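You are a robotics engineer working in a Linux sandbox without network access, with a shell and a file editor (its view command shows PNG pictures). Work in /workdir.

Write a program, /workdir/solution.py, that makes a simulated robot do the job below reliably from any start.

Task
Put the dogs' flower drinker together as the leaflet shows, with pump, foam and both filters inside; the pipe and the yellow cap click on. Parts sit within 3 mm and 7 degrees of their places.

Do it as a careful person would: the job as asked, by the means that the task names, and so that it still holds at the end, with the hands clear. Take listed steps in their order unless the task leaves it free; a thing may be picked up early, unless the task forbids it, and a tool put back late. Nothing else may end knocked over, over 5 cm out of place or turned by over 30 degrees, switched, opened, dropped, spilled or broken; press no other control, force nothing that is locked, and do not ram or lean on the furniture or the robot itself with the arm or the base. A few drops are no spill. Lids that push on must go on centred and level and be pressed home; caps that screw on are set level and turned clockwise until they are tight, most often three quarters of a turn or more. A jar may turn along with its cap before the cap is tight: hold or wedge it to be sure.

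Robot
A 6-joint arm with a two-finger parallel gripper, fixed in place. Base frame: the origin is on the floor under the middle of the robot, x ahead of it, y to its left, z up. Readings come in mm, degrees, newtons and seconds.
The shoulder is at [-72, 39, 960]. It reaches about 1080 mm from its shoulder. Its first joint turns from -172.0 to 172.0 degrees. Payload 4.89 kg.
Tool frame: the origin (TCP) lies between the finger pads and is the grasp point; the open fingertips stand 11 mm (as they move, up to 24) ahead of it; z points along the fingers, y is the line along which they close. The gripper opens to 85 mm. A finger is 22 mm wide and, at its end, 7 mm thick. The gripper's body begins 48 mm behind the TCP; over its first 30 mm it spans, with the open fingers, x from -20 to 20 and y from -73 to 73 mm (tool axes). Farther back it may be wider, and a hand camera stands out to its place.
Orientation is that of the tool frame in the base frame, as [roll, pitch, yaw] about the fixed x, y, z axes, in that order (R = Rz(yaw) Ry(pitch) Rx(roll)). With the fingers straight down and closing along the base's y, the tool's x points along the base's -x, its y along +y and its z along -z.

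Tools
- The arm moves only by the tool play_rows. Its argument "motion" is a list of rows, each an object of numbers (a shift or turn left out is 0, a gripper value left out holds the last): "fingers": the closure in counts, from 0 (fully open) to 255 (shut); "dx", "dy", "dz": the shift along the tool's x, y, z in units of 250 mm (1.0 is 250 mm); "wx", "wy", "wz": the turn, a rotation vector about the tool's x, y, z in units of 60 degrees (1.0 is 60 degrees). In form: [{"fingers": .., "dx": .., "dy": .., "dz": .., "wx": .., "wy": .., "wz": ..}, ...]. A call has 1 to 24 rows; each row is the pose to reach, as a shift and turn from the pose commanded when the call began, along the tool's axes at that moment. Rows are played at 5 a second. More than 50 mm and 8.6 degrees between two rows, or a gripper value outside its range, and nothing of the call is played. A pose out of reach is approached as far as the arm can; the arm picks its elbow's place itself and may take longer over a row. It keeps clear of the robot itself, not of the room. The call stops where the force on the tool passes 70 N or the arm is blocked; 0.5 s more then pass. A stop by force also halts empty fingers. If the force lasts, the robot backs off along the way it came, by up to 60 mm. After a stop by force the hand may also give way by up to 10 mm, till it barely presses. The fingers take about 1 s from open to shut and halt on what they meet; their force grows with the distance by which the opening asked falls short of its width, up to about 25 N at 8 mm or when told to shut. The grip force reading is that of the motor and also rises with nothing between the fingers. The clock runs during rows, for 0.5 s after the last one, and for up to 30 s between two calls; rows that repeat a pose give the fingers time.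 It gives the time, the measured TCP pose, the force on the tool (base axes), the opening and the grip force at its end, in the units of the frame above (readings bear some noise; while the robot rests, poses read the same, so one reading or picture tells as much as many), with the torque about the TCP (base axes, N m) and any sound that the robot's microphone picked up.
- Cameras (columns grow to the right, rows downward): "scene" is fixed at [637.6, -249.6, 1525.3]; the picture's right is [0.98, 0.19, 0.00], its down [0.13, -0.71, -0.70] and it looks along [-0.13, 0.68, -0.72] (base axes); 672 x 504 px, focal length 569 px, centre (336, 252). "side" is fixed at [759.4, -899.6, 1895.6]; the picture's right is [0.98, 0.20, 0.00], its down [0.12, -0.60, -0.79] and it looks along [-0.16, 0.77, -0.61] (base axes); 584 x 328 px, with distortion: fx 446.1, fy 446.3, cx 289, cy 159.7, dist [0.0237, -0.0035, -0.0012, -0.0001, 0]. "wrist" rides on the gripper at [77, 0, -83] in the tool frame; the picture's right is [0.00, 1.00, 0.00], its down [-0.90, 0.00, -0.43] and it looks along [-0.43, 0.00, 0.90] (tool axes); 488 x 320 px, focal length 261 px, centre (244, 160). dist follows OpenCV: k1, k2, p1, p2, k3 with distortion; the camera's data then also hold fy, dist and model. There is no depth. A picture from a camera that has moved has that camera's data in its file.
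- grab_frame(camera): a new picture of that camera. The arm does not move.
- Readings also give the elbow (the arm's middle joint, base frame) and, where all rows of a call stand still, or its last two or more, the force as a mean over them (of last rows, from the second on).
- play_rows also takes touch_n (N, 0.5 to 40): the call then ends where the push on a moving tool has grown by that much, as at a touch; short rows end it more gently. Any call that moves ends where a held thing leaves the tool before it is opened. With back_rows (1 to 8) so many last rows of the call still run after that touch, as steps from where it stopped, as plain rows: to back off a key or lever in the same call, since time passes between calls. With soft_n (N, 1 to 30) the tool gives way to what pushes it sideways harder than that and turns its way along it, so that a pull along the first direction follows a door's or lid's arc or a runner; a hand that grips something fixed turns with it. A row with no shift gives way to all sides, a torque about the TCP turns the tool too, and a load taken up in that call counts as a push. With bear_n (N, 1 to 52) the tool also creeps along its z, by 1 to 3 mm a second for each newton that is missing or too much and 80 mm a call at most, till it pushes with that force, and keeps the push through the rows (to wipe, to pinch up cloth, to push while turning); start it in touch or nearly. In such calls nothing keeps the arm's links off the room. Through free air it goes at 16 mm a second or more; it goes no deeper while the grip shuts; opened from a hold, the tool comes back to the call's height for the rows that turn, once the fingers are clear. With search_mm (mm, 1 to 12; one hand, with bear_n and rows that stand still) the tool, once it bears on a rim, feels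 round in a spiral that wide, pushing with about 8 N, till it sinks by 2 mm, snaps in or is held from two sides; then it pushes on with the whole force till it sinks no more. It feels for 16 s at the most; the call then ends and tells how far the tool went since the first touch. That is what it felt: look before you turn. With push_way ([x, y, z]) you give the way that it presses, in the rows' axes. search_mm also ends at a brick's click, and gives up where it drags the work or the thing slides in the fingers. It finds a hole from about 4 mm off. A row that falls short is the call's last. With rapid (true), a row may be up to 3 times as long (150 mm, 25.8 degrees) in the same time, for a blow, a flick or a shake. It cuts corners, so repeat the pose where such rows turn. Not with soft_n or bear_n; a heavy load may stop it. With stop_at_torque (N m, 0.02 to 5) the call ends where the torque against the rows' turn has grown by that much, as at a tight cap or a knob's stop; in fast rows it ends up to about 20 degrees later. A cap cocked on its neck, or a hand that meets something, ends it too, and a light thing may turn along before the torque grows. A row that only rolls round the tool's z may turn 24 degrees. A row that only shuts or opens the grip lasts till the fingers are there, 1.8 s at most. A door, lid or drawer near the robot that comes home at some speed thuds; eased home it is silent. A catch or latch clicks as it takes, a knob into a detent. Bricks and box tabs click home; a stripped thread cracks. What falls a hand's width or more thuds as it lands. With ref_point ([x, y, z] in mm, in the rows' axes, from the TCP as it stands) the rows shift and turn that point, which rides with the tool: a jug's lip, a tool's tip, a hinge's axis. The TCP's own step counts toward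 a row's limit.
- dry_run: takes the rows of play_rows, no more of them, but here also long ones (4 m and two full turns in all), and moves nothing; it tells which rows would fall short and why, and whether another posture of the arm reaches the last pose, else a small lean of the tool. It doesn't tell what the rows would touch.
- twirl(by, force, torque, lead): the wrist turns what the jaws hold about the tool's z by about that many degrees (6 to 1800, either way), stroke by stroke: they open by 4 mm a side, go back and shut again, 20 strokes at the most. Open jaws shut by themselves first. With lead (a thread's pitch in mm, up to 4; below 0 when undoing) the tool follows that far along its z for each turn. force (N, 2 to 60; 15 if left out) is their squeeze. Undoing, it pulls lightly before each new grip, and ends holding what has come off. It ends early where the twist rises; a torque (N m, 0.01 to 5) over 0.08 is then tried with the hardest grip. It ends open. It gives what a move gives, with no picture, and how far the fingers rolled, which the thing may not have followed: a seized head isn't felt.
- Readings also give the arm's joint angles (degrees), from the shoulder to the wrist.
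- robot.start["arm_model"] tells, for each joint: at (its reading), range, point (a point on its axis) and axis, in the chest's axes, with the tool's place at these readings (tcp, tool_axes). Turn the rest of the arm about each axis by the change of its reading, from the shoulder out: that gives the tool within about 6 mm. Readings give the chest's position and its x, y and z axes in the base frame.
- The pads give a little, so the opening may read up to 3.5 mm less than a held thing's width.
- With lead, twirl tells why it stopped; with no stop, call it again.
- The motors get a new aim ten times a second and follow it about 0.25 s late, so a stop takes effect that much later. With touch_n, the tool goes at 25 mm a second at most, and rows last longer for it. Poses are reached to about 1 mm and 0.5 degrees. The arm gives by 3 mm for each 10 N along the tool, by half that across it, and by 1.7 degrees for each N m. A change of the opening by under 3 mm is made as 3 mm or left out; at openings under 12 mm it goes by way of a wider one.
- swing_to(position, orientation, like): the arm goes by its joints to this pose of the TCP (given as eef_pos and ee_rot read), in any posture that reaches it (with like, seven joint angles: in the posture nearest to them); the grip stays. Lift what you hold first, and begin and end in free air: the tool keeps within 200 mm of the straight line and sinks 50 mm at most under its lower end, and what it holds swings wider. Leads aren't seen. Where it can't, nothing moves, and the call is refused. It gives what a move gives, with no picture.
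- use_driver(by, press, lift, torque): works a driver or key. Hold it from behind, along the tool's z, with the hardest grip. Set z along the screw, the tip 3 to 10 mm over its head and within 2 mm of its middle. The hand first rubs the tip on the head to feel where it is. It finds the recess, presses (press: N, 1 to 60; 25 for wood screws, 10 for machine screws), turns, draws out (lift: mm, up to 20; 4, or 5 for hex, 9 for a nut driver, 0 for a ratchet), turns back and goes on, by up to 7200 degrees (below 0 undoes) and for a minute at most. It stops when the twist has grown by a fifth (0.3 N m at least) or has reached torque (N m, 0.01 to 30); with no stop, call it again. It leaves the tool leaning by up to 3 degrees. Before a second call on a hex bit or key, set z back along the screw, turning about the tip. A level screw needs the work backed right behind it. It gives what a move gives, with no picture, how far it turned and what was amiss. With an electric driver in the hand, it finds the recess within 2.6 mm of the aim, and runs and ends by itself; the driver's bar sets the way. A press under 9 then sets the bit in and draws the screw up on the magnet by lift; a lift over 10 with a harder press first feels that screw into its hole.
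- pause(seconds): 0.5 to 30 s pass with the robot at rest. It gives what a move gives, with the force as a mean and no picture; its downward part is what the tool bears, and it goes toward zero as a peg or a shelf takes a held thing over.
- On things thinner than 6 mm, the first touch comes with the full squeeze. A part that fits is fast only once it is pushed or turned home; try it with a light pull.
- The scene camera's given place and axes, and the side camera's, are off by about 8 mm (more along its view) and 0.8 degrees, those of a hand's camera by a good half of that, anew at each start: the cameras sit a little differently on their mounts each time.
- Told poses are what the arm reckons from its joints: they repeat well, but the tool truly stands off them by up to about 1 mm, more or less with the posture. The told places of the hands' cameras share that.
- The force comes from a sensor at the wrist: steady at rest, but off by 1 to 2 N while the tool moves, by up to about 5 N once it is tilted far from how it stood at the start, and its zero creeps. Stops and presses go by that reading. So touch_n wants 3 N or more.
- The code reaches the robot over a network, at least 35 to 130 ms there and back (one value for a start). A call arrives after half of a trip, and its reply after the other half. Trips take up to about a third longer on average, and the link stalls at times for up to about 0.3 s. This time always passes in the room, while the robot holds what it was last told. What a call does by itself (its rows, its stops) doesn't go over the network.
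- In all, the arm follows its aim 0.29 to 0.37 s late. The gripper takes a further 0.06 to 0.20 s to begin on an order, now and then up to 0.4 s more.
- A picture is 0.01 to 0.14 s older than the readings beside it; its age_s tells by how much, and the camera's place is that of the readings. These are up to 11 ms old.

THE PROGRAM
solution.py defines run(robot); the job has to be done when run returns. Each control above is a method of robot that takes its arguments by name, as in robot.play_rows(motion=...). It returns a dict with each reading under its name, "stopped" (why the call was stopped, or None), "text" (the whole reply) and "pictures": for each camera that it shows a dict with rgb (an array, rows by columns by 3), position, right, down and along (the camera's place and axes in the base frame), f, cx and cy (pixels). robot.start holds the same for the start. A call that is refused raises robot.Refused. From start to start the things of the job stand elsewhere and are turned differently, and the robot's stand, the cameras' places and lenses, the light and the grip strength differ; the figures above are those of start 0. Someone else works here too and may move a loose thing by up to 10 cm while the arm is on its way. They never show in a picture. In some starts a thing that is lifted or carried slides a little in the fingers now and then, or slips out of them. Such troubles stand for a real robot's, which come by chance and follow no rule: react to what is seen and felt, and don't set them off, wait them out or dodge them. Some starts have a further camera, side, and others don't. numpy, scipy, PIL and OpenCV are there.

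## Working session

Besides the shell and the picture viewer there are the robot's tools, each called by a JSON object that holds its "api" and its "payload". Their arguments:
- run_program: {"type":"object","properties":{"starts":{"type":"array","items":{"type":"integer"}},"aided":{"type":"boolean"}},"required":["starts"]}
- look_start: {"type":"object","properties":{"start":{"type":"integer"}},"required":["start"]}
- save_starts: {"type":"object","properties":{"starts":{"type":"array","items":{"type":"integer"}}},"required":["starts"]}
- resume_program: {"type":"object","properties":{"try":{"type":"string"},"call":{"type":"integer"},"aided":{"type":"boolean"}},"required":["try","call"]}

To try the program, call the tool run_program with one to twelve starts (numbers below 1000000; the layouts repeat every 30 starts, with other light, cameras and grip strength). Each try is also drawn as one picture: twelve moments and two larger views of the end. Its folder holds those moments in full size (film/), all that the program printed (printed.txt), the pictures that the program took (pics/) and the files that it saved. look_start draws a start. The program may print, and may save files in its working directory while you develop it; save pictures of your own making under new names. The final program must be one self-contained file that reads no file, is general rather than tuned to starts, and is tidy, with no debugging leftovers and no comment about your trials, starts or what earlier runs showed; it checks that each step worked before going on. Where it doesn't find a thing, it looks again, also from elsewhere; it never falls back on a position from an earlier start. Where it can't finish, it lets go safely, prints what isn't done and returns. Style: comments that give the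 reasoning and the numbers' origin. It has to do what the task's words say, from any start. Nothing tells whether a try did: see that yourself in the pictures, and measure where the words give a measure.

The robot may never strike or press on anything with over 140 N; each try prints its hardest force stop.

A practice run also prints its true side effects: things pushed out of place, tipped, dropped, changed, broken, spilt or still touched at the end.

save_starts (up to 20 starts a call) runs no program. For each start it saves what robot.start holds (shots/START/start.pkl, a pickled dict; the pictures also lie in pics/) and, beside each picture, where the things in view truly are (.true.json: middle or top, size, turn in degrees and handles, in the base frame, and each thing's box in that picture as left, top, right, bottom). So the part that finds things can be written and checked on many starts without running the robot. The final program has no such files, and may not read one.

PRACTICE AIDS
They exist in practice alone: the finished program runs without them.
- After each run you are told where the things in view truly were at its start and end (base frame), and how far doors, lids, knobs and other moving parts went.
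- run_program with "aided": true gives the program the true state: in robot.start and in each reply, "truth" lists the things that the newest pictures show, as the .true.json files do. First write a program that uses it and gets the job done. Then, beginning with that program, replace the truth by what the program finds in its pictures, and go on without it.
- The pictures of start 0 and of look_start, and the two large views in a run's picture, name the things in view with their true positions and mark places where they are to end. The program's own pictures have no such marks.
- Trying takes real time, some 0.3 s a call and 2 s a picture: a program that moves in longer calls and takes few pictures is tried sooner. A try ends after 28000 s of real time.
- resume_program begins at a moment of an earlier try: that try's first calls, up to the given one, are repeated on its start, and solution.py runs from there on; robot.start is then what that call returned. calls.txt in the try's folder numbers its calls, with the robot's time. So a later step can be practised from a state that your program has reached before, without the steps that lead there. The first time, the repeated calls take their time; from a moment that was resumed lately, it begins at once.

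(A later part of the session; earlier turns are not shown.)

View /workdir/v/a.png

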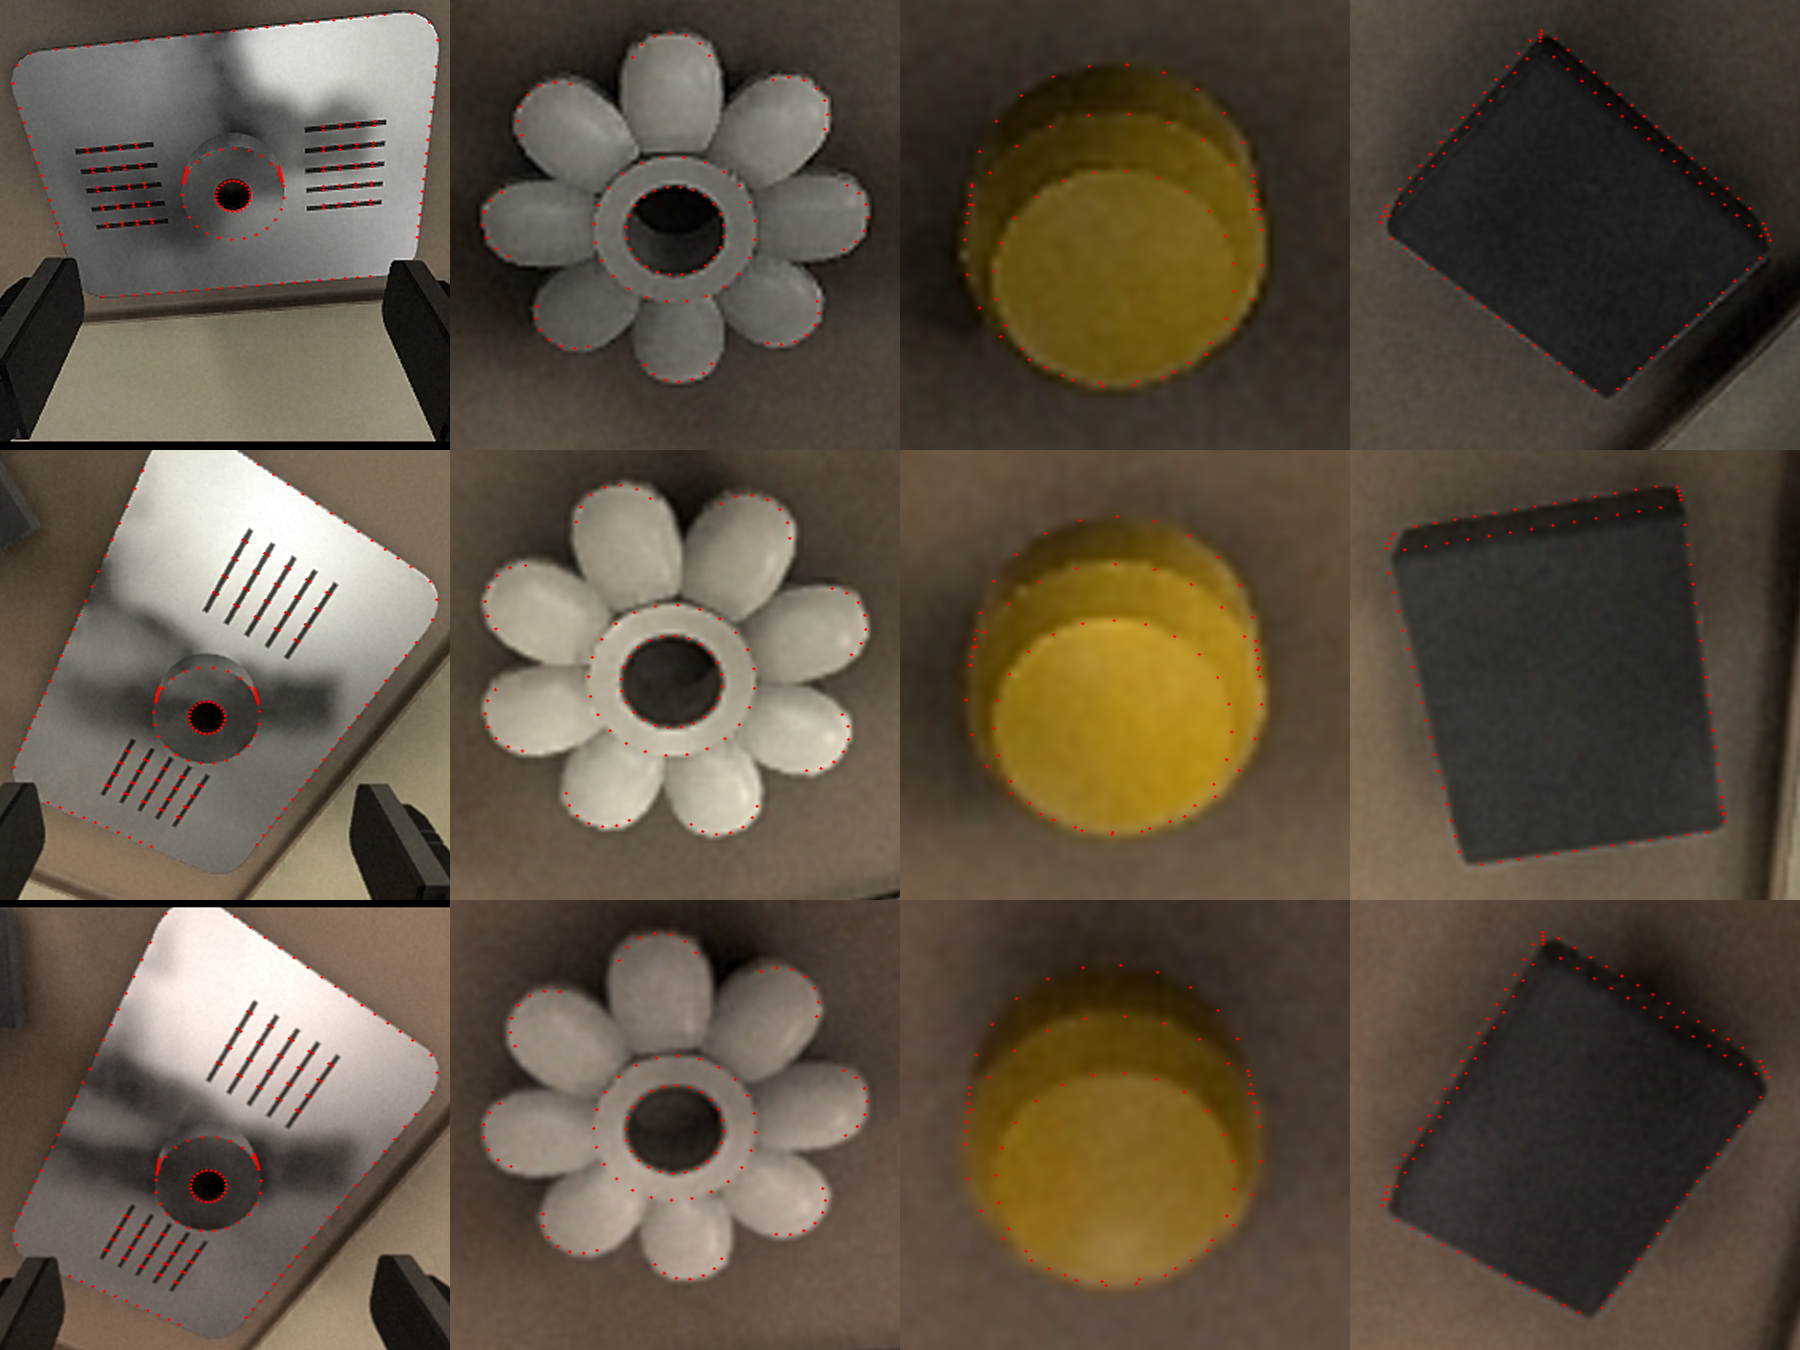

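View /workdir/v/b.png

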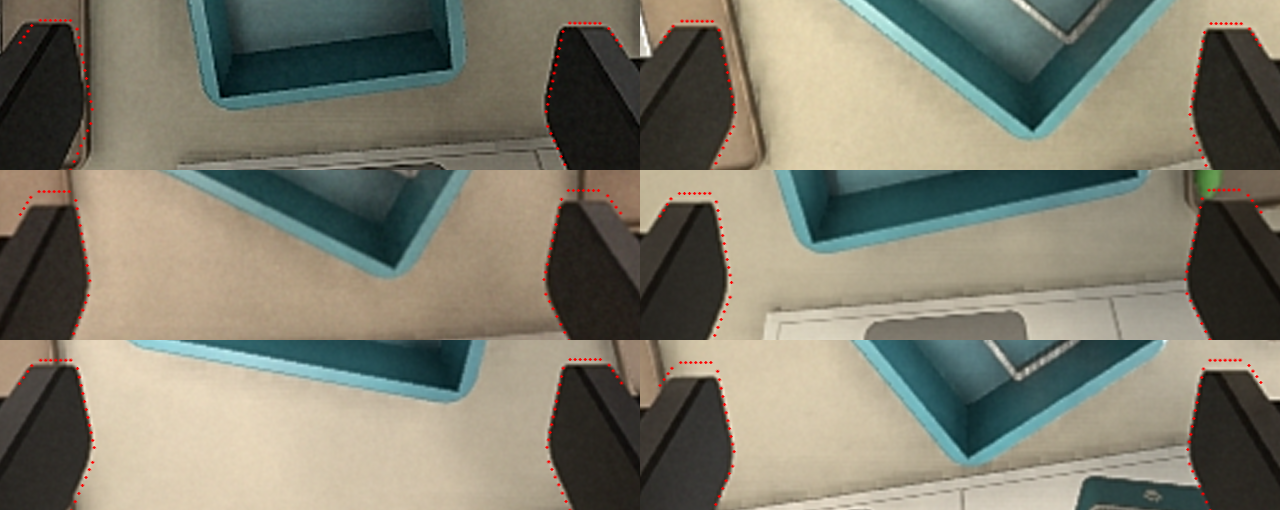

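```bash
cd /workdir; ls -la . src dev; cat src/10_geometry.py src/20_shapes.py
```

```text
.:
total 48
drwxr-xr-x  9 agent agent 4096 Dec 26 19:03 .
drwxr-xr-x 22 root  root  4096 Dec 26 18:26 ..
drwxr-xr-x  2 agent agent 4096 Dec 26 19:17 dev
drwxr-xr-x  2 agent agent 4096 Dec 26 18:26 pics
drwxr-xr-x 13 agent agent 4096 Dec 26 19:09 runs
drwxr-xr-x 32 agent agent 4096 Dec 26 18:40 shots
-rw-r--r--  1 agent agent 7257 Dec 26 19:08 solution.py
drwxr-xr-x  2 agent agent 4096 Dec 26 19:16 src
drwxr-xr-x  3 agent agent 4096 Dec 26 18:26 start0
-rw-r--r--  1 agent agent  314 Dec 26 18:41 tr.py
drwxr-xr-x  2 agent agent 4096 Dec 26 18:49 v

dev:
total 72
drwxr-xr-x 2 agent agent 4096 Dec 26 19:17 .
drwxr-xr-x 9 agent agent 4096 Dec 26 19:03 ..
-rw-r--r-- 1 agent agent  176 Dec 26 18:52 cal16.npy
-rw-r--r-- 1 agent agent  176 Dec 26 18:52 cal16b.npy
-rw-r--r-- 1 agent agent 2911 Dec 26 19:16 cals.pkl
-rw-r--r-- 1 agent agent 1300 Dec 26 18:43 e1.py
-rw-r--r-- 1 agent agent 1720 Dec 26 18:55 e2.py
-rw-r--r-- 1 agent agent 2985 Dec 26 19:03 e3.py
-rw-r--r-- 1 agent agent 2211 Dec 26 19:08 e4.py
-rw-r--r-- 1 agent agent 2279 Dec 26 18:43 lib0.py
-rw-r--r-- 1 agent agent 1297 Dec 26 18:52 m1.py
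-rw-r--r-- 1 agent agent 1467 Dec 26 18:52 m2.py
-rw-r--r-- 1 agent agent 9099 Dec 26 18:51 meas.py
-rw-r--r-- 1 agent agent  726 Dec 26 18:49 mont.py
-rw-r--r-- 1 agent agent 2365 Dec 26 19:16 t1.py
-rw-r--r-- 1 agent agent 2392 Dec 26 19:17 t2.py

src:
total 44
drwxr-xr-x 2 agent agent  4096 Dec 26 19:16 .
drwxr-xr-x 9 agent agent  4096 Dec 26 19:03 ..
-rw-r--r-- 1 agent agent  2185 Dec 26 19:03 10_geometry.py
-rw-r--r-- 1 agent agent  9597 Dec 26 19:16 20_shapes.py
-rw-r--r-- 1 agent agent 13001 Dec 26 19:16 30_vision.py
-rw-r--r-- 1 agent agent  2861 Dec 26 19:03 50_arm.py
import itertools

import cv2
import numpy as np
from scipy.ndimage import gaussian_filter1d
from scipy.spatial.transform import Rotation


# ------------------------------------------------------------------------------------------------
# Poses are 4 x 4 matrices; lengths are in mm and angles in degrees.
# ------------------------------------------------------------------------------------------------

def pose(xyz=(0, 0, 0), yaw=0.0, pitch=0.0, roll=0.0):
    T = np.eye(4)
    T[:3, :3] = Rotation.from_euler("xyz", (roll, pitch, yaw), degrees=True).as_matrix()
    T[:3, 3] = xyz
    return T


def inverse(T):
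    return np.linalg.inv(T)


def apply(T, points):
    return np.asarray(points, float) @ T[:3, :3].T + T[:3, 3]


def shifted(T, by):
    """The pose moved along the base's axes."""
    T = T.copy()
    T[:3, 3] += by
    return T


def raised(T, height):
    return shifted(T, (0, 0, height))


def from_twist(twist):
    """A pose from a shift and a rotation vector."""
    T = np.eye(4)
    T[:3, :3] = Rotation.from_rotvec(twist[3:], degrees=True).as_matrix()
    T[:3, 3] = twist[:3]
    return T


def to_twist(T):
    return np.r_[T[:3, 3], Rotation.from_matrix(T[:3, :3]).as_rotvec(degrees=True)]


def gap(A, B):
    """Distance and angle between two poses."""
    twist = to_twist(inverse(A) @ B)
    return np.linalg.norm(twist[:3]), np.linalg.norm(twist[3:])


def wrap(angle, period=360.0):
    return (angle + period / 2) % period - period / 2


def bearing(vector):
    return np.degrees(np.arctan2(vector[1], vector[0]))


def towards(angle):
    return np.array([np.cos(np.radians(angle)), np.sin(np.radians(angle)), 0.0])


def tilt(T):
    return np.degrees(np.arccos(np.clip(T[2, 2], -1, 1)))


FINGERS_DOWN = pose(pitch=180)


def hand(xyz, heading, lean=0.0, roll=0.0):
    """A tool pose. The hand camera looks along `heading`; `lean` swings the fingers that way."""
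    return pose(xyz, heading, -lean, roll) @ FINGERS_DOWN


def hand_angles(T):
    """Heading, lean and roll of a tool pose."""
    roll, pitch, yaw = Rotation.from_matrix((T @ FINGERS_DOWN)[:3, :3]).as_euler("xyz", degrees=True)
    return np.array([yaw, -pitch, roll])


# ------------------------------------------------------------------------------------------------
# Shapes. Each thing is a set of edges, which the cameras fit, and of convex solids, which hide
# edges and stand in the hand's way. The sizes are measured on the parts. A thing's origin lies
# in the middle of its underside, and its x runs along the basin's length.
# ------------------------------------------------------------------------------------------------

CLEAR, FAINT = 1.0, 0.25    # how surely an edge shows: outlines always, creases in some light only


def stroke(a, b, trust=CLEAR, lighter=0, spacing=3.0):
    """Rows of point, tangent, trust and lighter side (+1 left, seen from above; 0 either)."""
    a, b = np.array(a, float), np.array(b, float)
    length = np.linalg.norm(b - a)
    count = max(2, round(length / spacing))
    along = (np.arange(count)[:, None] + 1.0) / (count + 1)
    return np.c_[a + (b - a) * along, np.tile([*(b - a) / length, trust, lighter], (count, 1))]


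def arc(radius, z, trust=CLEAR, lighter=0, centre=(0, 0), span=(0, 360), count=24):
    t = np.radians(span[0] + (span[1] - span[0]) * (np.arange(count) + 0.5) / count)
    return np.c_[centre[0] + radius * np.cos(t), centre[1] + radius * np.sin(t), np.full(count, z),
                 -np.sin(t), np.cos(t), np.tile([0, trust, lighter], (count, 1))]


CORNERS = np.array([(1, 1), (-1, 1), (-1, -1), (1, -1)])


def oblong(a, b, z, trust=CLEAR, lighter=0, x=0.0, corner=0.0, spacing=3.0):
    """A level rectangle of half sides a and b, counter-clockwise, so its left is its inside."""
    rows = []
    for i, (start, end) in enumerate(zip(CORNERS, np.roll(CORNERS, -1, 0))):
        inset = (end - start) / 2 * corner
        rows.append(stroke([*start * (a, b) + inset + (x, 0), z], [*end * (a, b) - inset + (x, 0), z],
                           trust, lighter, spacing))
        if corner:
            centre = start * (a - corner, b - corner) + (x, 0)
            rows.append(arc(corner, z, trust, lighter, centre, (90 * i, 90 * i + 90), 3))
    return np.vstack(rows)


def uprights(a, b, z0, z1, trust=CLEAR):
    return np.vstack([stroke([*c * (a, b), z0], [*c * (a, b), z1], trust) for c in CORNERS])


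def block(x0, x1, y0, y1, z0, z1):
    """A solid is a table of planes: outward normal and offset."""
    return np.c_[np.vstack([np.eye(3), -np.eye(3)]), [x1, y1, z1, -x0, -y0, -z0]]


def slab(a, b, z0, z1, corner):
    cuts = [(*c / np.sqrt(2), 0, (a + b - 2 * corner) / np.sqrt(2) + 0.95 * corner) for c in CORNERS]
    return np.vstack([block(-a, a, -b, b, z0, z1), cuts])


def post(radius, z0, z1, x=0.0, y=0.0):
    t = np.arange(16) * np.pi / 8
    sides = np.c_[np.cos(t), np.sin(t), 0 * t, radius * np.cos(np.pi / 16) + x * np.cos(t) + y * np.sin(t)]
    return np.vstack([sides, (0, 0, 1, z1), (0, 0, -1, -z0)])


def walls(a, b, thick, z0, z1, x=0.0):
    """Four walls round an opening of half sides a and b."""
    return [block(x + a, x + a + thick, -b, b, z0, z1), block(x - a - thick, x - a, -b, b, z0, z1),
            block(x - a, x + a, b, b + thick, z0, z1), block(x - a, x + a, -b - thick, -b, z0, z1)]


def placed_solids(solids, T):
    """The solids of a thing at pose T, in the frame that T is given in."""
    return [np.c_[s[:, :3] @ T[:3, :3].T, s[:, 3] + s[:, :3] @ T[:3, :3].T @ T[:3, 3]] for s in solids]


def hidden(points, eye, solids):
    """Which points a solid hides from the eye; solids shrink by 0.3 mm, so as to show their own edges."""
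    result = np.zeros(len(points), bool)
    for solid in solids:
        room, rate = solid[:, 3] - 0.3 - points @ solid[:, :3].T, (eye - points) @ solid[:, :3].T
        t = room / np.where(rate == 0, 1e-9, rate)
        result |= np.where(rate < 0, t, 0).max(1).clip(0) < np.where(rate >= 0, t, 1).min(1).clip(None, 1)
    return result


def clearance(points, solids):
    """The least distance of the points from the solids, at least; below 0 inside one."""
    return min(((points @ s[:, :3].T - s[:, 3]).max(1).min() for s in solids), default=np.inf)


class Shape:
    def __init__(self, name, colour, size, core, symmetry, edges, solids, barrels=()):
        self.name, self.colour, self.solids = name, colour, solids
        self.size = np.array(size, float)
        self.middle = np.array([0, 0, size[2] / 2])
        self.reach = np.linalg.norm(self.size) / 2
        self.core = core            # a ring of this radius round the middle shows the thing's colour
        self.symmetry = symmetry    # it looks the same after this turn; 0 if it is round
        self.edges = np.vstack(edges)
        self.barrels = barrels      # round walls (radius, z0, z1, x, trust), whose outline follows the eye

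    def outline(self, eye):
        """The edges that face an eye, given in the shape's own frame."""
        rows = [self.edges]
        for radius, z0, z1, x, trust in self.barrels:
            way = eye[:2] - (x, 0)
            half = np.degrees(np.arccos(min(1.0, radius / max(np.linalg.norm(way), 1e-6))))
            for angle in (bearing(way) + half, bearing(way) - half):
                foot = radius * towards(angle) + (x, 0, 0)
                rows.append(stroke(foot + (0, 0, z0), foot + (0, 0, z1), trust, spacing=2.0))
        rows = np.vstack(rows)
        return rows[~hidden(rows[:, :3], eye, self.solids)]


def petal_tips():
    tip = arc(6.0, 10.4, centre=(23.2, 0), span=(-75, 75), count=7)
    turns = [pose(yaw=45 * k) for k in range(8)]
    return [np.c_[apply(T, tip[:, :3]), apply(T, tip[:, 3:6]), tip[:, 6:]] for T in turns]


def deck_slots():
    """Both sides of each of the ten dark slots."""
    return [stroke((x - 19 * way, y - 0.9 * way, 2), (x + 19 * way, y - 0.9 * way, 2), CLEAR, -1, 9)
            for x in (-54, 54) for y in range(-20, 21, 10) for way in (1, -1)]


FLOOR, FRAME_TOP, RIM = 8.0, 17.0, 62.0     # the basin's floor, the white frame on it, its rim
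PUMP_X, FOAM_X, FILTER_X = -8.0, -57.7, 50.2    # middles of the pockets
TRAY_FLOOR, TRAY_RIM = 4.0, 12.0

BASIN = Shape("basin", "teal", (180, 130, 62), 35, 360,
              [oblong(90, 65, RIM, corner=16, spacing=7), oblong(82.4, 57.4, RIM, lighter=-1, spacing=7),
               oblong(82.4, 57.4, FLOOR, FAINT, spacing=14), oblong(51.5, 22.3, FRAME_TOP, lighter=1, x=-30.7, spacing=5),
               oblong(24.5, 18.5, FRAME_TOP, lighter=-1, x=PUMP_X, spacing=5),
               oblong(20.5, 18.5, FRAME_TOP, lighter=-1, x=FOAM_X, spacing=5)],
              walls(82.4, 57.4, 7.6, 0, RIM) + [block(-83, 83, -58, 58, 0, FLOOR)])
PUMP = Shape("pump", "black", (48, 36, 30), 9, 360,
             [oblong(24, 18, 30), oblong(24, 18, 0, FAINT), uprights(24, 18, 0, 30, FAINT),
              arc(3.4, 40, FAINT, centre=(8, 0), count=12)],
             [block(-24, 24, -18, 18, 0, 30), post(4.3, 29, 38, 8)], [(4.3, 30, 38, 8, FAINT)])
FOAM = Shape("foam", "blue", (40, 36, 30), 9, 180,
             [oblong(20, 18, 30), oblong(20, 18, 0, FAINT), uprights(20, 18, 0, 30, FAINT)],
             [block(-20, 20, -18, 18, 0, 30)])
PIPE = Shape("pipe", "green", (21, 21, 80), 2, 0,
             [arc(10.4, 0), arc(10.4, 12, FAINT), arc(7, 72, FAINT, count=16), arc(3, 80, count=8)],
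             [post(10.4, 0, 12), post(7, 0, 72), post(4.5, 0, 77)],
             [(10.4, 0, 12, 0, CLEAR), (7, 12, 72, 0, CLEAR), (4.5, 72, 77, 0, CLEAR)])
PAN = Shape("pan", "white", (180, 130, 33), 25, 180,
            [oblong(90, 65, 19, corner=16, spacing=7), arc(16, 33, FAINT), arc(7.4, 33)]
            + [oblong(20.7, 25.7, 19, 0.5, x=x, spacing=5) for x in (-FILTER_X, FILTER_X)],
            [post(16, 18, 33), block(-29.5, 29.5, -65, 65, 5, 19), block(-78, 78, 25.7, 65, 5, 19),
             block(-78, 78, -65, -25.7, 5, 19), block(70.9, 90, -53, 53, 5, 19),
             block(-90, -70.9, -53, 53, 5, 19), slab(89, 64, 4.5, 18, 16), block(-82, 82, -57, 57, 0, 5)],
            [(16, 19, 33, 0, FAINT)])
FILTER = Shape("filter", "black", (40, 50, 14), 11, 180,
               [oblong(20, 25, 14), oblong(20, 25, 3, FAINT), uprights(20, 25, 3, 14, FAINT)],
               [block(-20, 20, -25, 25, 0, 14)])
DECK = Shape("deck", "steel", (180, 130, 22), 35, 180,
             [oblong(90, 65, 2, corner=16, spacing=7), arc(22, 22, FAINT), arc(7.4, 22)] + deck_slots(),
             [slab(90, 65, 0, 2, 16), post(22, 0, 22)], [(22, 2, 22, 0, FAINT)])
RING = Shape("daisy", "white", (58, 58, 14), 16, 45,
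             [arc(12, 14, FAINT), arc(7.3, 14)] + petal_tips(), [post(12, 0, 14), post(29, 0, 10)])
CAP = Shape("cap", "yellow", (23, 23, 16), 4, 0,
            [arc(11.5, 0, 0.5), arc(11.5, 10.5), arc(9, 15.5, 0.5)],
            [post(11.5, 0, 10.5), post(9, 0, 15.5)], [(11.5, 0, 10.5, 0, CLEAR)])
TRAY = Shape("tray", "brown", (280, 310, 12), 120, 180,
             [oblong(140, 155, TRAY_RIM, corner=10, spacing=12)],
             walls(136, 151, 4, 0, TRAY_RIM) + [block(-138, 138, -153, 153, 0, TRAY_FLOOR)])


def tip_ahead(opening):
    """How far the fingertips stand ahead of the TCP: they swing on 57 mm links, 11 to 24.5 mm."""
    return np.sqrt(57.15 ** 2 - (opening / 2 - 5) ** 2) - 32.5


def finger_solids(opening):
    """What hides things from the hand camera, in the tool frame: two fingers and their links."""
    tip, half = tip_ahead(opening), opening / 2
    return [block(-12.5, 12.5, half - 1, half + 10, tip - 40, tip + 1.5),
            block(-12.5, 12.5, -half - 10, 1 - half, tip - 40, tip + 1.5),
            block(-9, 9, half, half + 20, tip - 40, tip - 8), block(-9, 9, -half - 20, -half, tip - 40, tip - 8),
            block(-21, 21, -80, 80, -120, tip - 37)]
```

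```bash
cd /workdir; cat src/30_vision.py src/50_arm.py
```

```text
# ------------------------------------------------------------------------------------------------
# Seeing: colour tells where a thing may be, and its edges tell exactly where it is.
# ------------------------------------------------------------------------------------------------

class Camera:
    """What is learnt about a camera at this start."""

    def __init__(self):
        self.correction = np.eye(4)     # from its told place to its true one
        self.gain = np.ones(3)          # takes out its colour cast


class Picture:
    def __init__(self, data, camera, fingers=()):
        self.camera, self.fingers = camera, list(fingers)
        self.rgb = np.asarray(data["rgb"], np.float32)
        # The told centre counts from the picture's corner, array indices from a pixel's middle.
        self.f, self.centre = data["f"], np.array([data["cx"], data["cy"]]) - 0.5
        if "dist" in data:
            K = np.array([[self.f, 0, self.centre[0]], [0, data.get("fy", self.f), self.centre[1]], [0, 0, 1]])
            self.rgb = cv2.undistort(self.rgb, K, np.asarray(data["dist"], float))
        self.soft = cv2.GaussianBlur(self.rgb, (0, 0), 1.0)
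        self.extent = np.array(self.rgb.shape[1::-1])
        self.told = pose(data["position"])
        self.told[:3, :3] = Rotation.from_matrix(np.c_[data["right"], data["down"], data["along"]]).as_matrix()
        self._edge_distance = None

    @property
    def place(self):
        return self.told @ self.camera.correction

    def project(self, points):
        place = self.place
        q = (points - place[:3, 3]) @ place[:3, :3]
        return q[..., :2] / np.maximum(q[..., 2:], 1.0) * self.f + self.centre

    def inside(self, pixels, border=3):
        return ((pixels >= border) & (pixels < self.extent - 1 - border)).all(-1)

    def index(self, pixels):
        """Row and column of the nearest pixel."""
        whole = np.rint(pixels).clip(0, self.extent - 1).astype(int)
        return whole[..., 1], whole[..., 0]

    def colours(self, points):
        return self.soft[self.index(self.project(points))] * self.camera.gain

    def pixel_size(self, point):
        return np.linalg.norm(point - self.place[:3, 3]) / self.f

    def edge_distance(self):
        """For each of eight edge directions, every pixel's distance from such an edge."""
        if self._edge_distance is None:
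            dx, dy = cv2.Sobel(self.soft, -1, 1, 0), cv2.Sobel(self.soft, -1, 0, 1)
            best = (dx * dx + dy * dy).argmax(2)[..., None]
            dx, dy = (np.take_along_axis(d, best, 2)[..., 0] for d in (dx, dy))
            # Sobel gives eight times the slope; grain stays under 2.5 grey levels a pixel.
            edge = cv2.Canny(dx.astype(np.int16), dy.astype(np.int16), 20, 36, L2gradient=True) > 0
            angle = np.degrees(np.arctan2(dy, dx))
            self._edge_distance = np.array([
                cv2.distanceTransform((~edge | (abs(wrap(angle - 22.5 * k, 180)) > 24)).astype(np.uint8),
                                      cv2.DIST_L2, 3) for k in range(8)])
        return self._edge_distance

    def edges_of(self, shape, T, solids=()):
        """The shape's edge rows that this picture shows, with their pixels and left normals."""
        eye = self.place[:3, 3]
        rows = shape.outline(apply(inverse(T), eye))
        points = apply(T, rows[:, :3])
        pixels = self.project(points)
        along = self.project(points + 0.1 * rows[:, 3:6] @ T[:3, :3].T) - pixels
        normals = along[:, ::-1] * (1, -1) / (np.linalg.norm(along, axis=1, keepdims=True) + 1e-9)
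        shown = self.inside(pixels) & ~hidden(points, eye, self.fingers + list(solids))
        share = rows[shown, 6].sum() / max(rows[:, 6].sum(), 1e-6)
        return rows[shown], pixels[shown], normals[shown], share

    def nearest_edges(self, pixels, normals, lighter, reach):
        """How far along each normal the likeliest edge lies (pixels), and its slope."""
        steps = np.arange(-reach - 2, reach + 2.01, 0.25)
        line = pixels[:, None] + steps[:, None] * normals[:, None]
        profile = 0
        for aside in (-1, 0, 1):
            at = (line + aside * (normals[:, ::-1] * (1, -1))[:, None]).astype(np.float32)
            profile += cv2.remap(self.rgb, at[..., 0], at[..., 1], cv2.INTER_CUBIC, borderMode=cv2.BORDER_REPLICATE)
        rise = gaussian_filter1d(profile / 3, 2.0, axis=1, order=1) * 4
        slope = np.linalg.norm(rise, axis=2)
        before, here, after = slope[:, :-2], slope[:, 1:-1], slope[:, 2:]
        peak = (here > before) & (here >= after) & (abs(steps[1:-1]) <= reach)
        peak &= rise[:, 1:-1, 0] * lighter[:, None] >= 0     # red parts white from teal best
        merit = peak * np.minimum(here, 30) * np.exp(-(steps[1:-1] / reach) ** 2)
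        at = np.arange(len(pixels)), merit.argmax(1)
        a, b, c = before[at], here[at], after[at]
        offset = steps[1:-1][at[1]] + 0.125 * ((a - c) / np.minimum(a - 2 * b + c, -1e-6)).clip(-1, 1)
        return offset, b * (merit[at] > 0)


def has_colour(name, rgb):
    """Loose tests on ratios of red, green and blue, which shade leaves alone."""
    r, g, b = np.moveaxis(np.log(rgb + 6.0), -1, 0)
    grey = (abs(r - b) < 0.2) & (abs(g - (r + b) / 2) < 0.1)
    return {"teal": (g - r > 0.1) & (b - r > 0.1) & (b - g < 0.25),
            "blue": (b - r > 0.2) & (b - g > 0.12),
            "green": (g - r > 0.15) & (g - b > 0.25),
            "yellow": (g - b > 0.45) & (r - g > -0.05),
            "brown": (r - b > 0.2) & (r - g > 0.08) & (g > np.log(45)),
            "black": grey & (g < np.log(140)),
            "white": grey & (g > np.log(70)),
            "steel": grey}[name]


class Sighting:
    """A fitted pose, the share of its edges in view that were found there, and the share in view."""

    def __init__(self, T, support, share):
        self.T, self.support, self.share = T, support, share


# How far a thing may be from a guess of its pose: shifts (mm) and turns (degrees) about x, y, z.
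STANDING = np.array([20, 20, 0.5, 0.1, 0.1, 10])
LOOSE = np.array([20, 20, 10, 10, 10, 10])
MOUNT = np.array([6, 6, 6, 0.6, 0.6, 0.6])    # the task's figures for a camera's mount


def match(picture, shape, T, solids, reach):
    """Pairs edge points of the shape with the picture's edges near them."""
    rows, pixels, normals, share = picture.edges_of(shape, T, solids)
    if len(rows) < 6:
        return None
    offset, slope = picture.nearest_edges(pixels, normals, rows[:, 7], reach)
    return dict(picture=picture, points=rows[:, :3], targets=pixels + offset[:, None] * normals, normals=normals,
                weights=np.sqrt(rows[:, 6]) * ((slope - 2.5) / 12).clip(0, 1), trust=rows[:, 6], share=share,
                found=(abs(offset) < 0.8) & (slope > 4))


def adjust(matches, T, guess, spread, frame, scale, camera=None):
    """Robust Gauss-Newton steps for the pose (and the camera's mount) that puts the points on their edges."""
    back = inverse(frame)
    for _ in range(4):
        offsets = [to_twist(back @ T @ inverse(guess) @ frame)] + ([to_twist(camera.correction)] if camera else [])
        firmness = 1 / (np.r_[spread, MOUNT] if camera else spread) ** 2
        H, pull = np.diag(firmness), firmness * np.concatenate(offsets)
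        for m in matches:
            picture, normals, place = m["picture"], m["normals"], m["picture"].place
            points = apply(T, m["points"])
            q = apply(inverse(place), points)
            miss = ((picture.project(points) - m["targets"]) * normals).sum(1)
            g = np.c_[normals, -(normals * q[:, :2]).sum(1) / q[:, 2]] * picture.f / q[:, 2:]
            h = g @ place[:3, :3].T @ frame[:3, :3]
            J = np.c_[h, np.radians(np.cross(apply(back, points), h))]
            if camera:
                J = np.c_[J, -g, -np.radians(np.cross(q, g))]
            w = m["weights"] / (1 + (miss / scale) ** 2)
            H, pull = H + (J.T * w) @ J, pull + (J.T * w) @ miss
        step = -np.linalg.solve(H, pull)
        T = frame @ from_twist(step[:6]) @ back @ T
        if camera:
            camera.correction = camera.correction @ from_twist(step[6:])
    return T


def fit(shape, guess, pictures, spread=STANDING, solids=(), reaches=(3, 2, 1.5), frame=None, camera=None, T=None):
    """Draws a shape from a guess onto the pictures' edges; `spread` is meant in the axes of `frame`."""
    frame = pose(apply(guess, shape.middle)) if frame is None else frame
    T = guess if T is None else T
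    for reach in (*reaches, None):
        matches = [m for m in (match(p, shape, T, solids, reach or 1.5) for p in pictures) if m]
        if not matches:
            return Sighting(T, 0.0, 0.0)
        if reach:
            T = adjust(matches, T, guess, spread, frame, reach / 3, camera)
    support = sum(m["trust"] @ m["found"] for m in matches) / sum(m["trust"].sum() for m in matches)
    return Sighting(T, support, max(m["share"] for m in matches))


def coloured(picture, shape, middles):
    """For places of the shape's middle: the share of its core that has its colour."""
    ring = shape.core * np.array([towards(a) for a in range(0, 360, 45)])
    points = np.asarray(middles)[..., None, :] + ring
    return (has_colour(shape.colour, picture.colours(points)) & picture.inside(picture.project(points), 0)).mean(-1)


def candidates(picture, shape, rest, radius, solids=(), swing=180, count=6):
    """Poses worth a fit: the pose `rest`, moved by up to `radius` and turned about the upright."""
    middle = apply(rest, shape.middle)
    step = max(1.3 * picture.pixel_size(middle), shape.reach / 35)
    axis = np.arange(-radius, radius + 1e-6, step)
    shifts = np.stack(np.meshgrid(axis, axis, [0.0]), -1).reshape(-1, 3)
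    shifts = shifts[np.linalg.norm(shifts, axis=1) <= radius]
    shifts = shifts[coloured(picture, shape, middle + shifts) >= 0.6]
    period = shape.symmetry if tilt(rest) < 20 else 360
    turn_step = np.degrees(1.4 * step / shape.reach)
    yaws = np.arange(-1, 1, turn_step / min(swing, period / 2)) * min(swing, period / 2) if period else [0]
    distance, found = picture.edge_distance(), []
    # Within a tile the same edges show, and run the same way.
    tile_of = np.rint(shifts[:, :2] / max(60, shape.reach)) @ (1, 1000)
    for tile in np.unique(tile_of):
        near = shifts[tile_of == tile]
        centre = near.mean(0)
        slack = step / picture.pixel_size(middle + centre)
        for yaw in yaws:
            T = pose(middle + centre, yaw) @ pose(-middle) @ rest
            rows, _, normals, share = picture.edges_of(shape, T, solids)
            if share < 0.3:
                continue
            few = np.unique(np.linspace(0, len(rows) - 1, 90).astype(int))
            way = np.rint(np.degrees(np.arctan2(normals[few, 1], normals[few, 0])) / 22.5).astype(int) % 8
            pixels = picture.project(apply(T, rows[few, :3]) + (near - centre)[:, None])
            merit = np.exp(-0.5 * (distance[(way, *picture.index(pixels))] / slack) ** 2) @ rows[few, 6]
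            merit /= rows[few, 6].sum()
            found += [(merit[i], shifted(T, near[i] - centre)) for i in np.argsort(-merit)[:2]]
    chosen = []
    for merit, T in sorted(found, key=lambda pair: -pair[0]):
        if merit < 0.35 or len(chosen) == count:
            break
        if all(mismatch(shape, T, other) > 2.5 * step for other in chosen):
            chosen.append(T)
    return chosen


def likenesses(shape):
    """The turns after which the shape looks the same."""
    return [pose(yaw=a) for a in range(0, 360, shape.symmetry or 360)]


def aligned(shape, T, like):
    """Of all the poses that look like T, the one that is turned least against `like`."""
    R = T[:3, :3].T @ like[:3, :3]
    yaw = np.degrees(np.arctan2(R[1, 0] - R[0, 1], R[0, 0] + R[1, 1]))
    return T @ pose(yaw=yaw - wrap(yaw, shape.symmetry) if shape.symmetry else yaw)


def mismatch(shape, A, B):
    """About how far the shape's farthest point moves between two poses."""
    B = aligned(shape, B, A)
    return np.linalg.norm(apply(A, shape.middle) - apply(B, shape.middle)) + np.radians(gap(A, B)[1]) * shape.reach


def label_contrast(picture, T):
    """How much lighter the brightest spots are where a pump at T bears its white "5V" than its top."""
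    def lightness(x0, x1):
        grid = np.stack(np.meshgrid(np.linspace(x0, x1, 12), np.linspace(-5, 5, 7), [30.0]), -1).reshape(-1, 3)
        return picture.rgb[picture.index(picture.project(apply(T, grid)))].mean(1)
    return (np.percentile(lightness(-19, -3), 85) + 10) / (np.median(lightness(-22, 22)) + 10)


def detect(picture, shape, rest, radius, solids=(), spread=STANDING, swing=180, count=6):
    """All sightings of a shape within `radius` of the pose `rest`, the best first."""
    found = [fit(shape, T, [picture], spread, solids, (4, 2.5, 1.5))
             for T in candidates(picture, shape, rest, radius, solids, swing, count)]
    return sorted(found, key=lambda s: -s.support)


# ------------------------------------------------------------------------------------------------
# The arm
# ------------------------------------------------------------------------------------------------

class Failed(Exception):
    """A step did not work out; the text says why."""


class Kinematics:
    """The arm as robot.start describes it, to tell beforehand which poses it reaches."""

    def __init__(self, start):
        model = start["arm_model"]
        self.used = [i for i, axis in enumerate(model["axis"]) if np.any(axis)]
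        chest = pose(start["chest position"])
        chest[:3, :3] = np.transpose(start["chest axes"])
        self.home = np.array(model["at"])[self.used]
        self.limits = np.array(model["range"])[self.used]
        self.points = apply(chest, np.array(model["point"])[self.used])
        self.axes = np.array(model["axis"])[self.used] @ chest[:3, :3].T
        tool = pose(model["tcp"])
        tool[:3, :3] = np.transpose(model["tool_axes"])
        self.tool = chest @ tool
        # The model is good to 6 mm, and near the stretched elbow that is worth many degrees.
        self.margin = np.array([3, 3, 18, 3, 3, 4])

    def azimuth(self, point):
        return bearing(point - self.points[0])

    def forward(self, q):
        """The tool's pose, and each joint's point and axis."""
        turns = Rotation.from_rotvec(self.axes * (q - self.home)[:, None], degrees=True).as_matrix()
        R, t, points, axes = np.eye(3), np.zeros(3), [], []
        for turn, point, axis in zip(turns, self.points, self.axes):
            points.append(R @ point + t)
            axes.append(R @ axis)
            R, t = R @ turn, t + R @ (point - turn @ point)
        T = np.eye(4)
        T[:3, :3], T[:3, 3] = R @ self.tool[:3, :3], apply(self.tool, (0, 0, 0)) @ R.T + t
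        return T, np.array(points), np.array(axes)

    def solve(self, T):
        """The joint angles for a tool pose in the posture of the start, or None."""
        q = self.home.copy()
        q[0] += wrap(self.azimuth(T[:3, 3]) - self.azimuth(self.tool[:3, 3]))
        q[5] += q[0] - self.home[0] - hand_angles(T)[0] + hand_angles(self.tool)[0]
        for _ in range(30):
            now, points, axes = self.forward(q)
            turn = Rotation.from_matrix(T[:3, :3] @ now[:3, :3].T).as_rotvec()
            error = np.r_[(T[:3, 3] - now[:3, 3]) / 300, turn]
            if np.abs(error).max() < 1e-3:
                q[5] = wrap(q[5])
                inside = (q > self.limits[:, 0] + self.margin) & (q < self.limits[:, 1] - self.margin)
                return q if inside.all() else None
            J = np.c_[np.cross(axes, now[:3, 3] - points) / 300, axes].T
            step = np.degrees(np.linalg.solve(J.T @ J + 1e-3 * np.eye(6), J.T @ error))
            q += step / max(1, np.abs(step).max() / 25)
        return None
```

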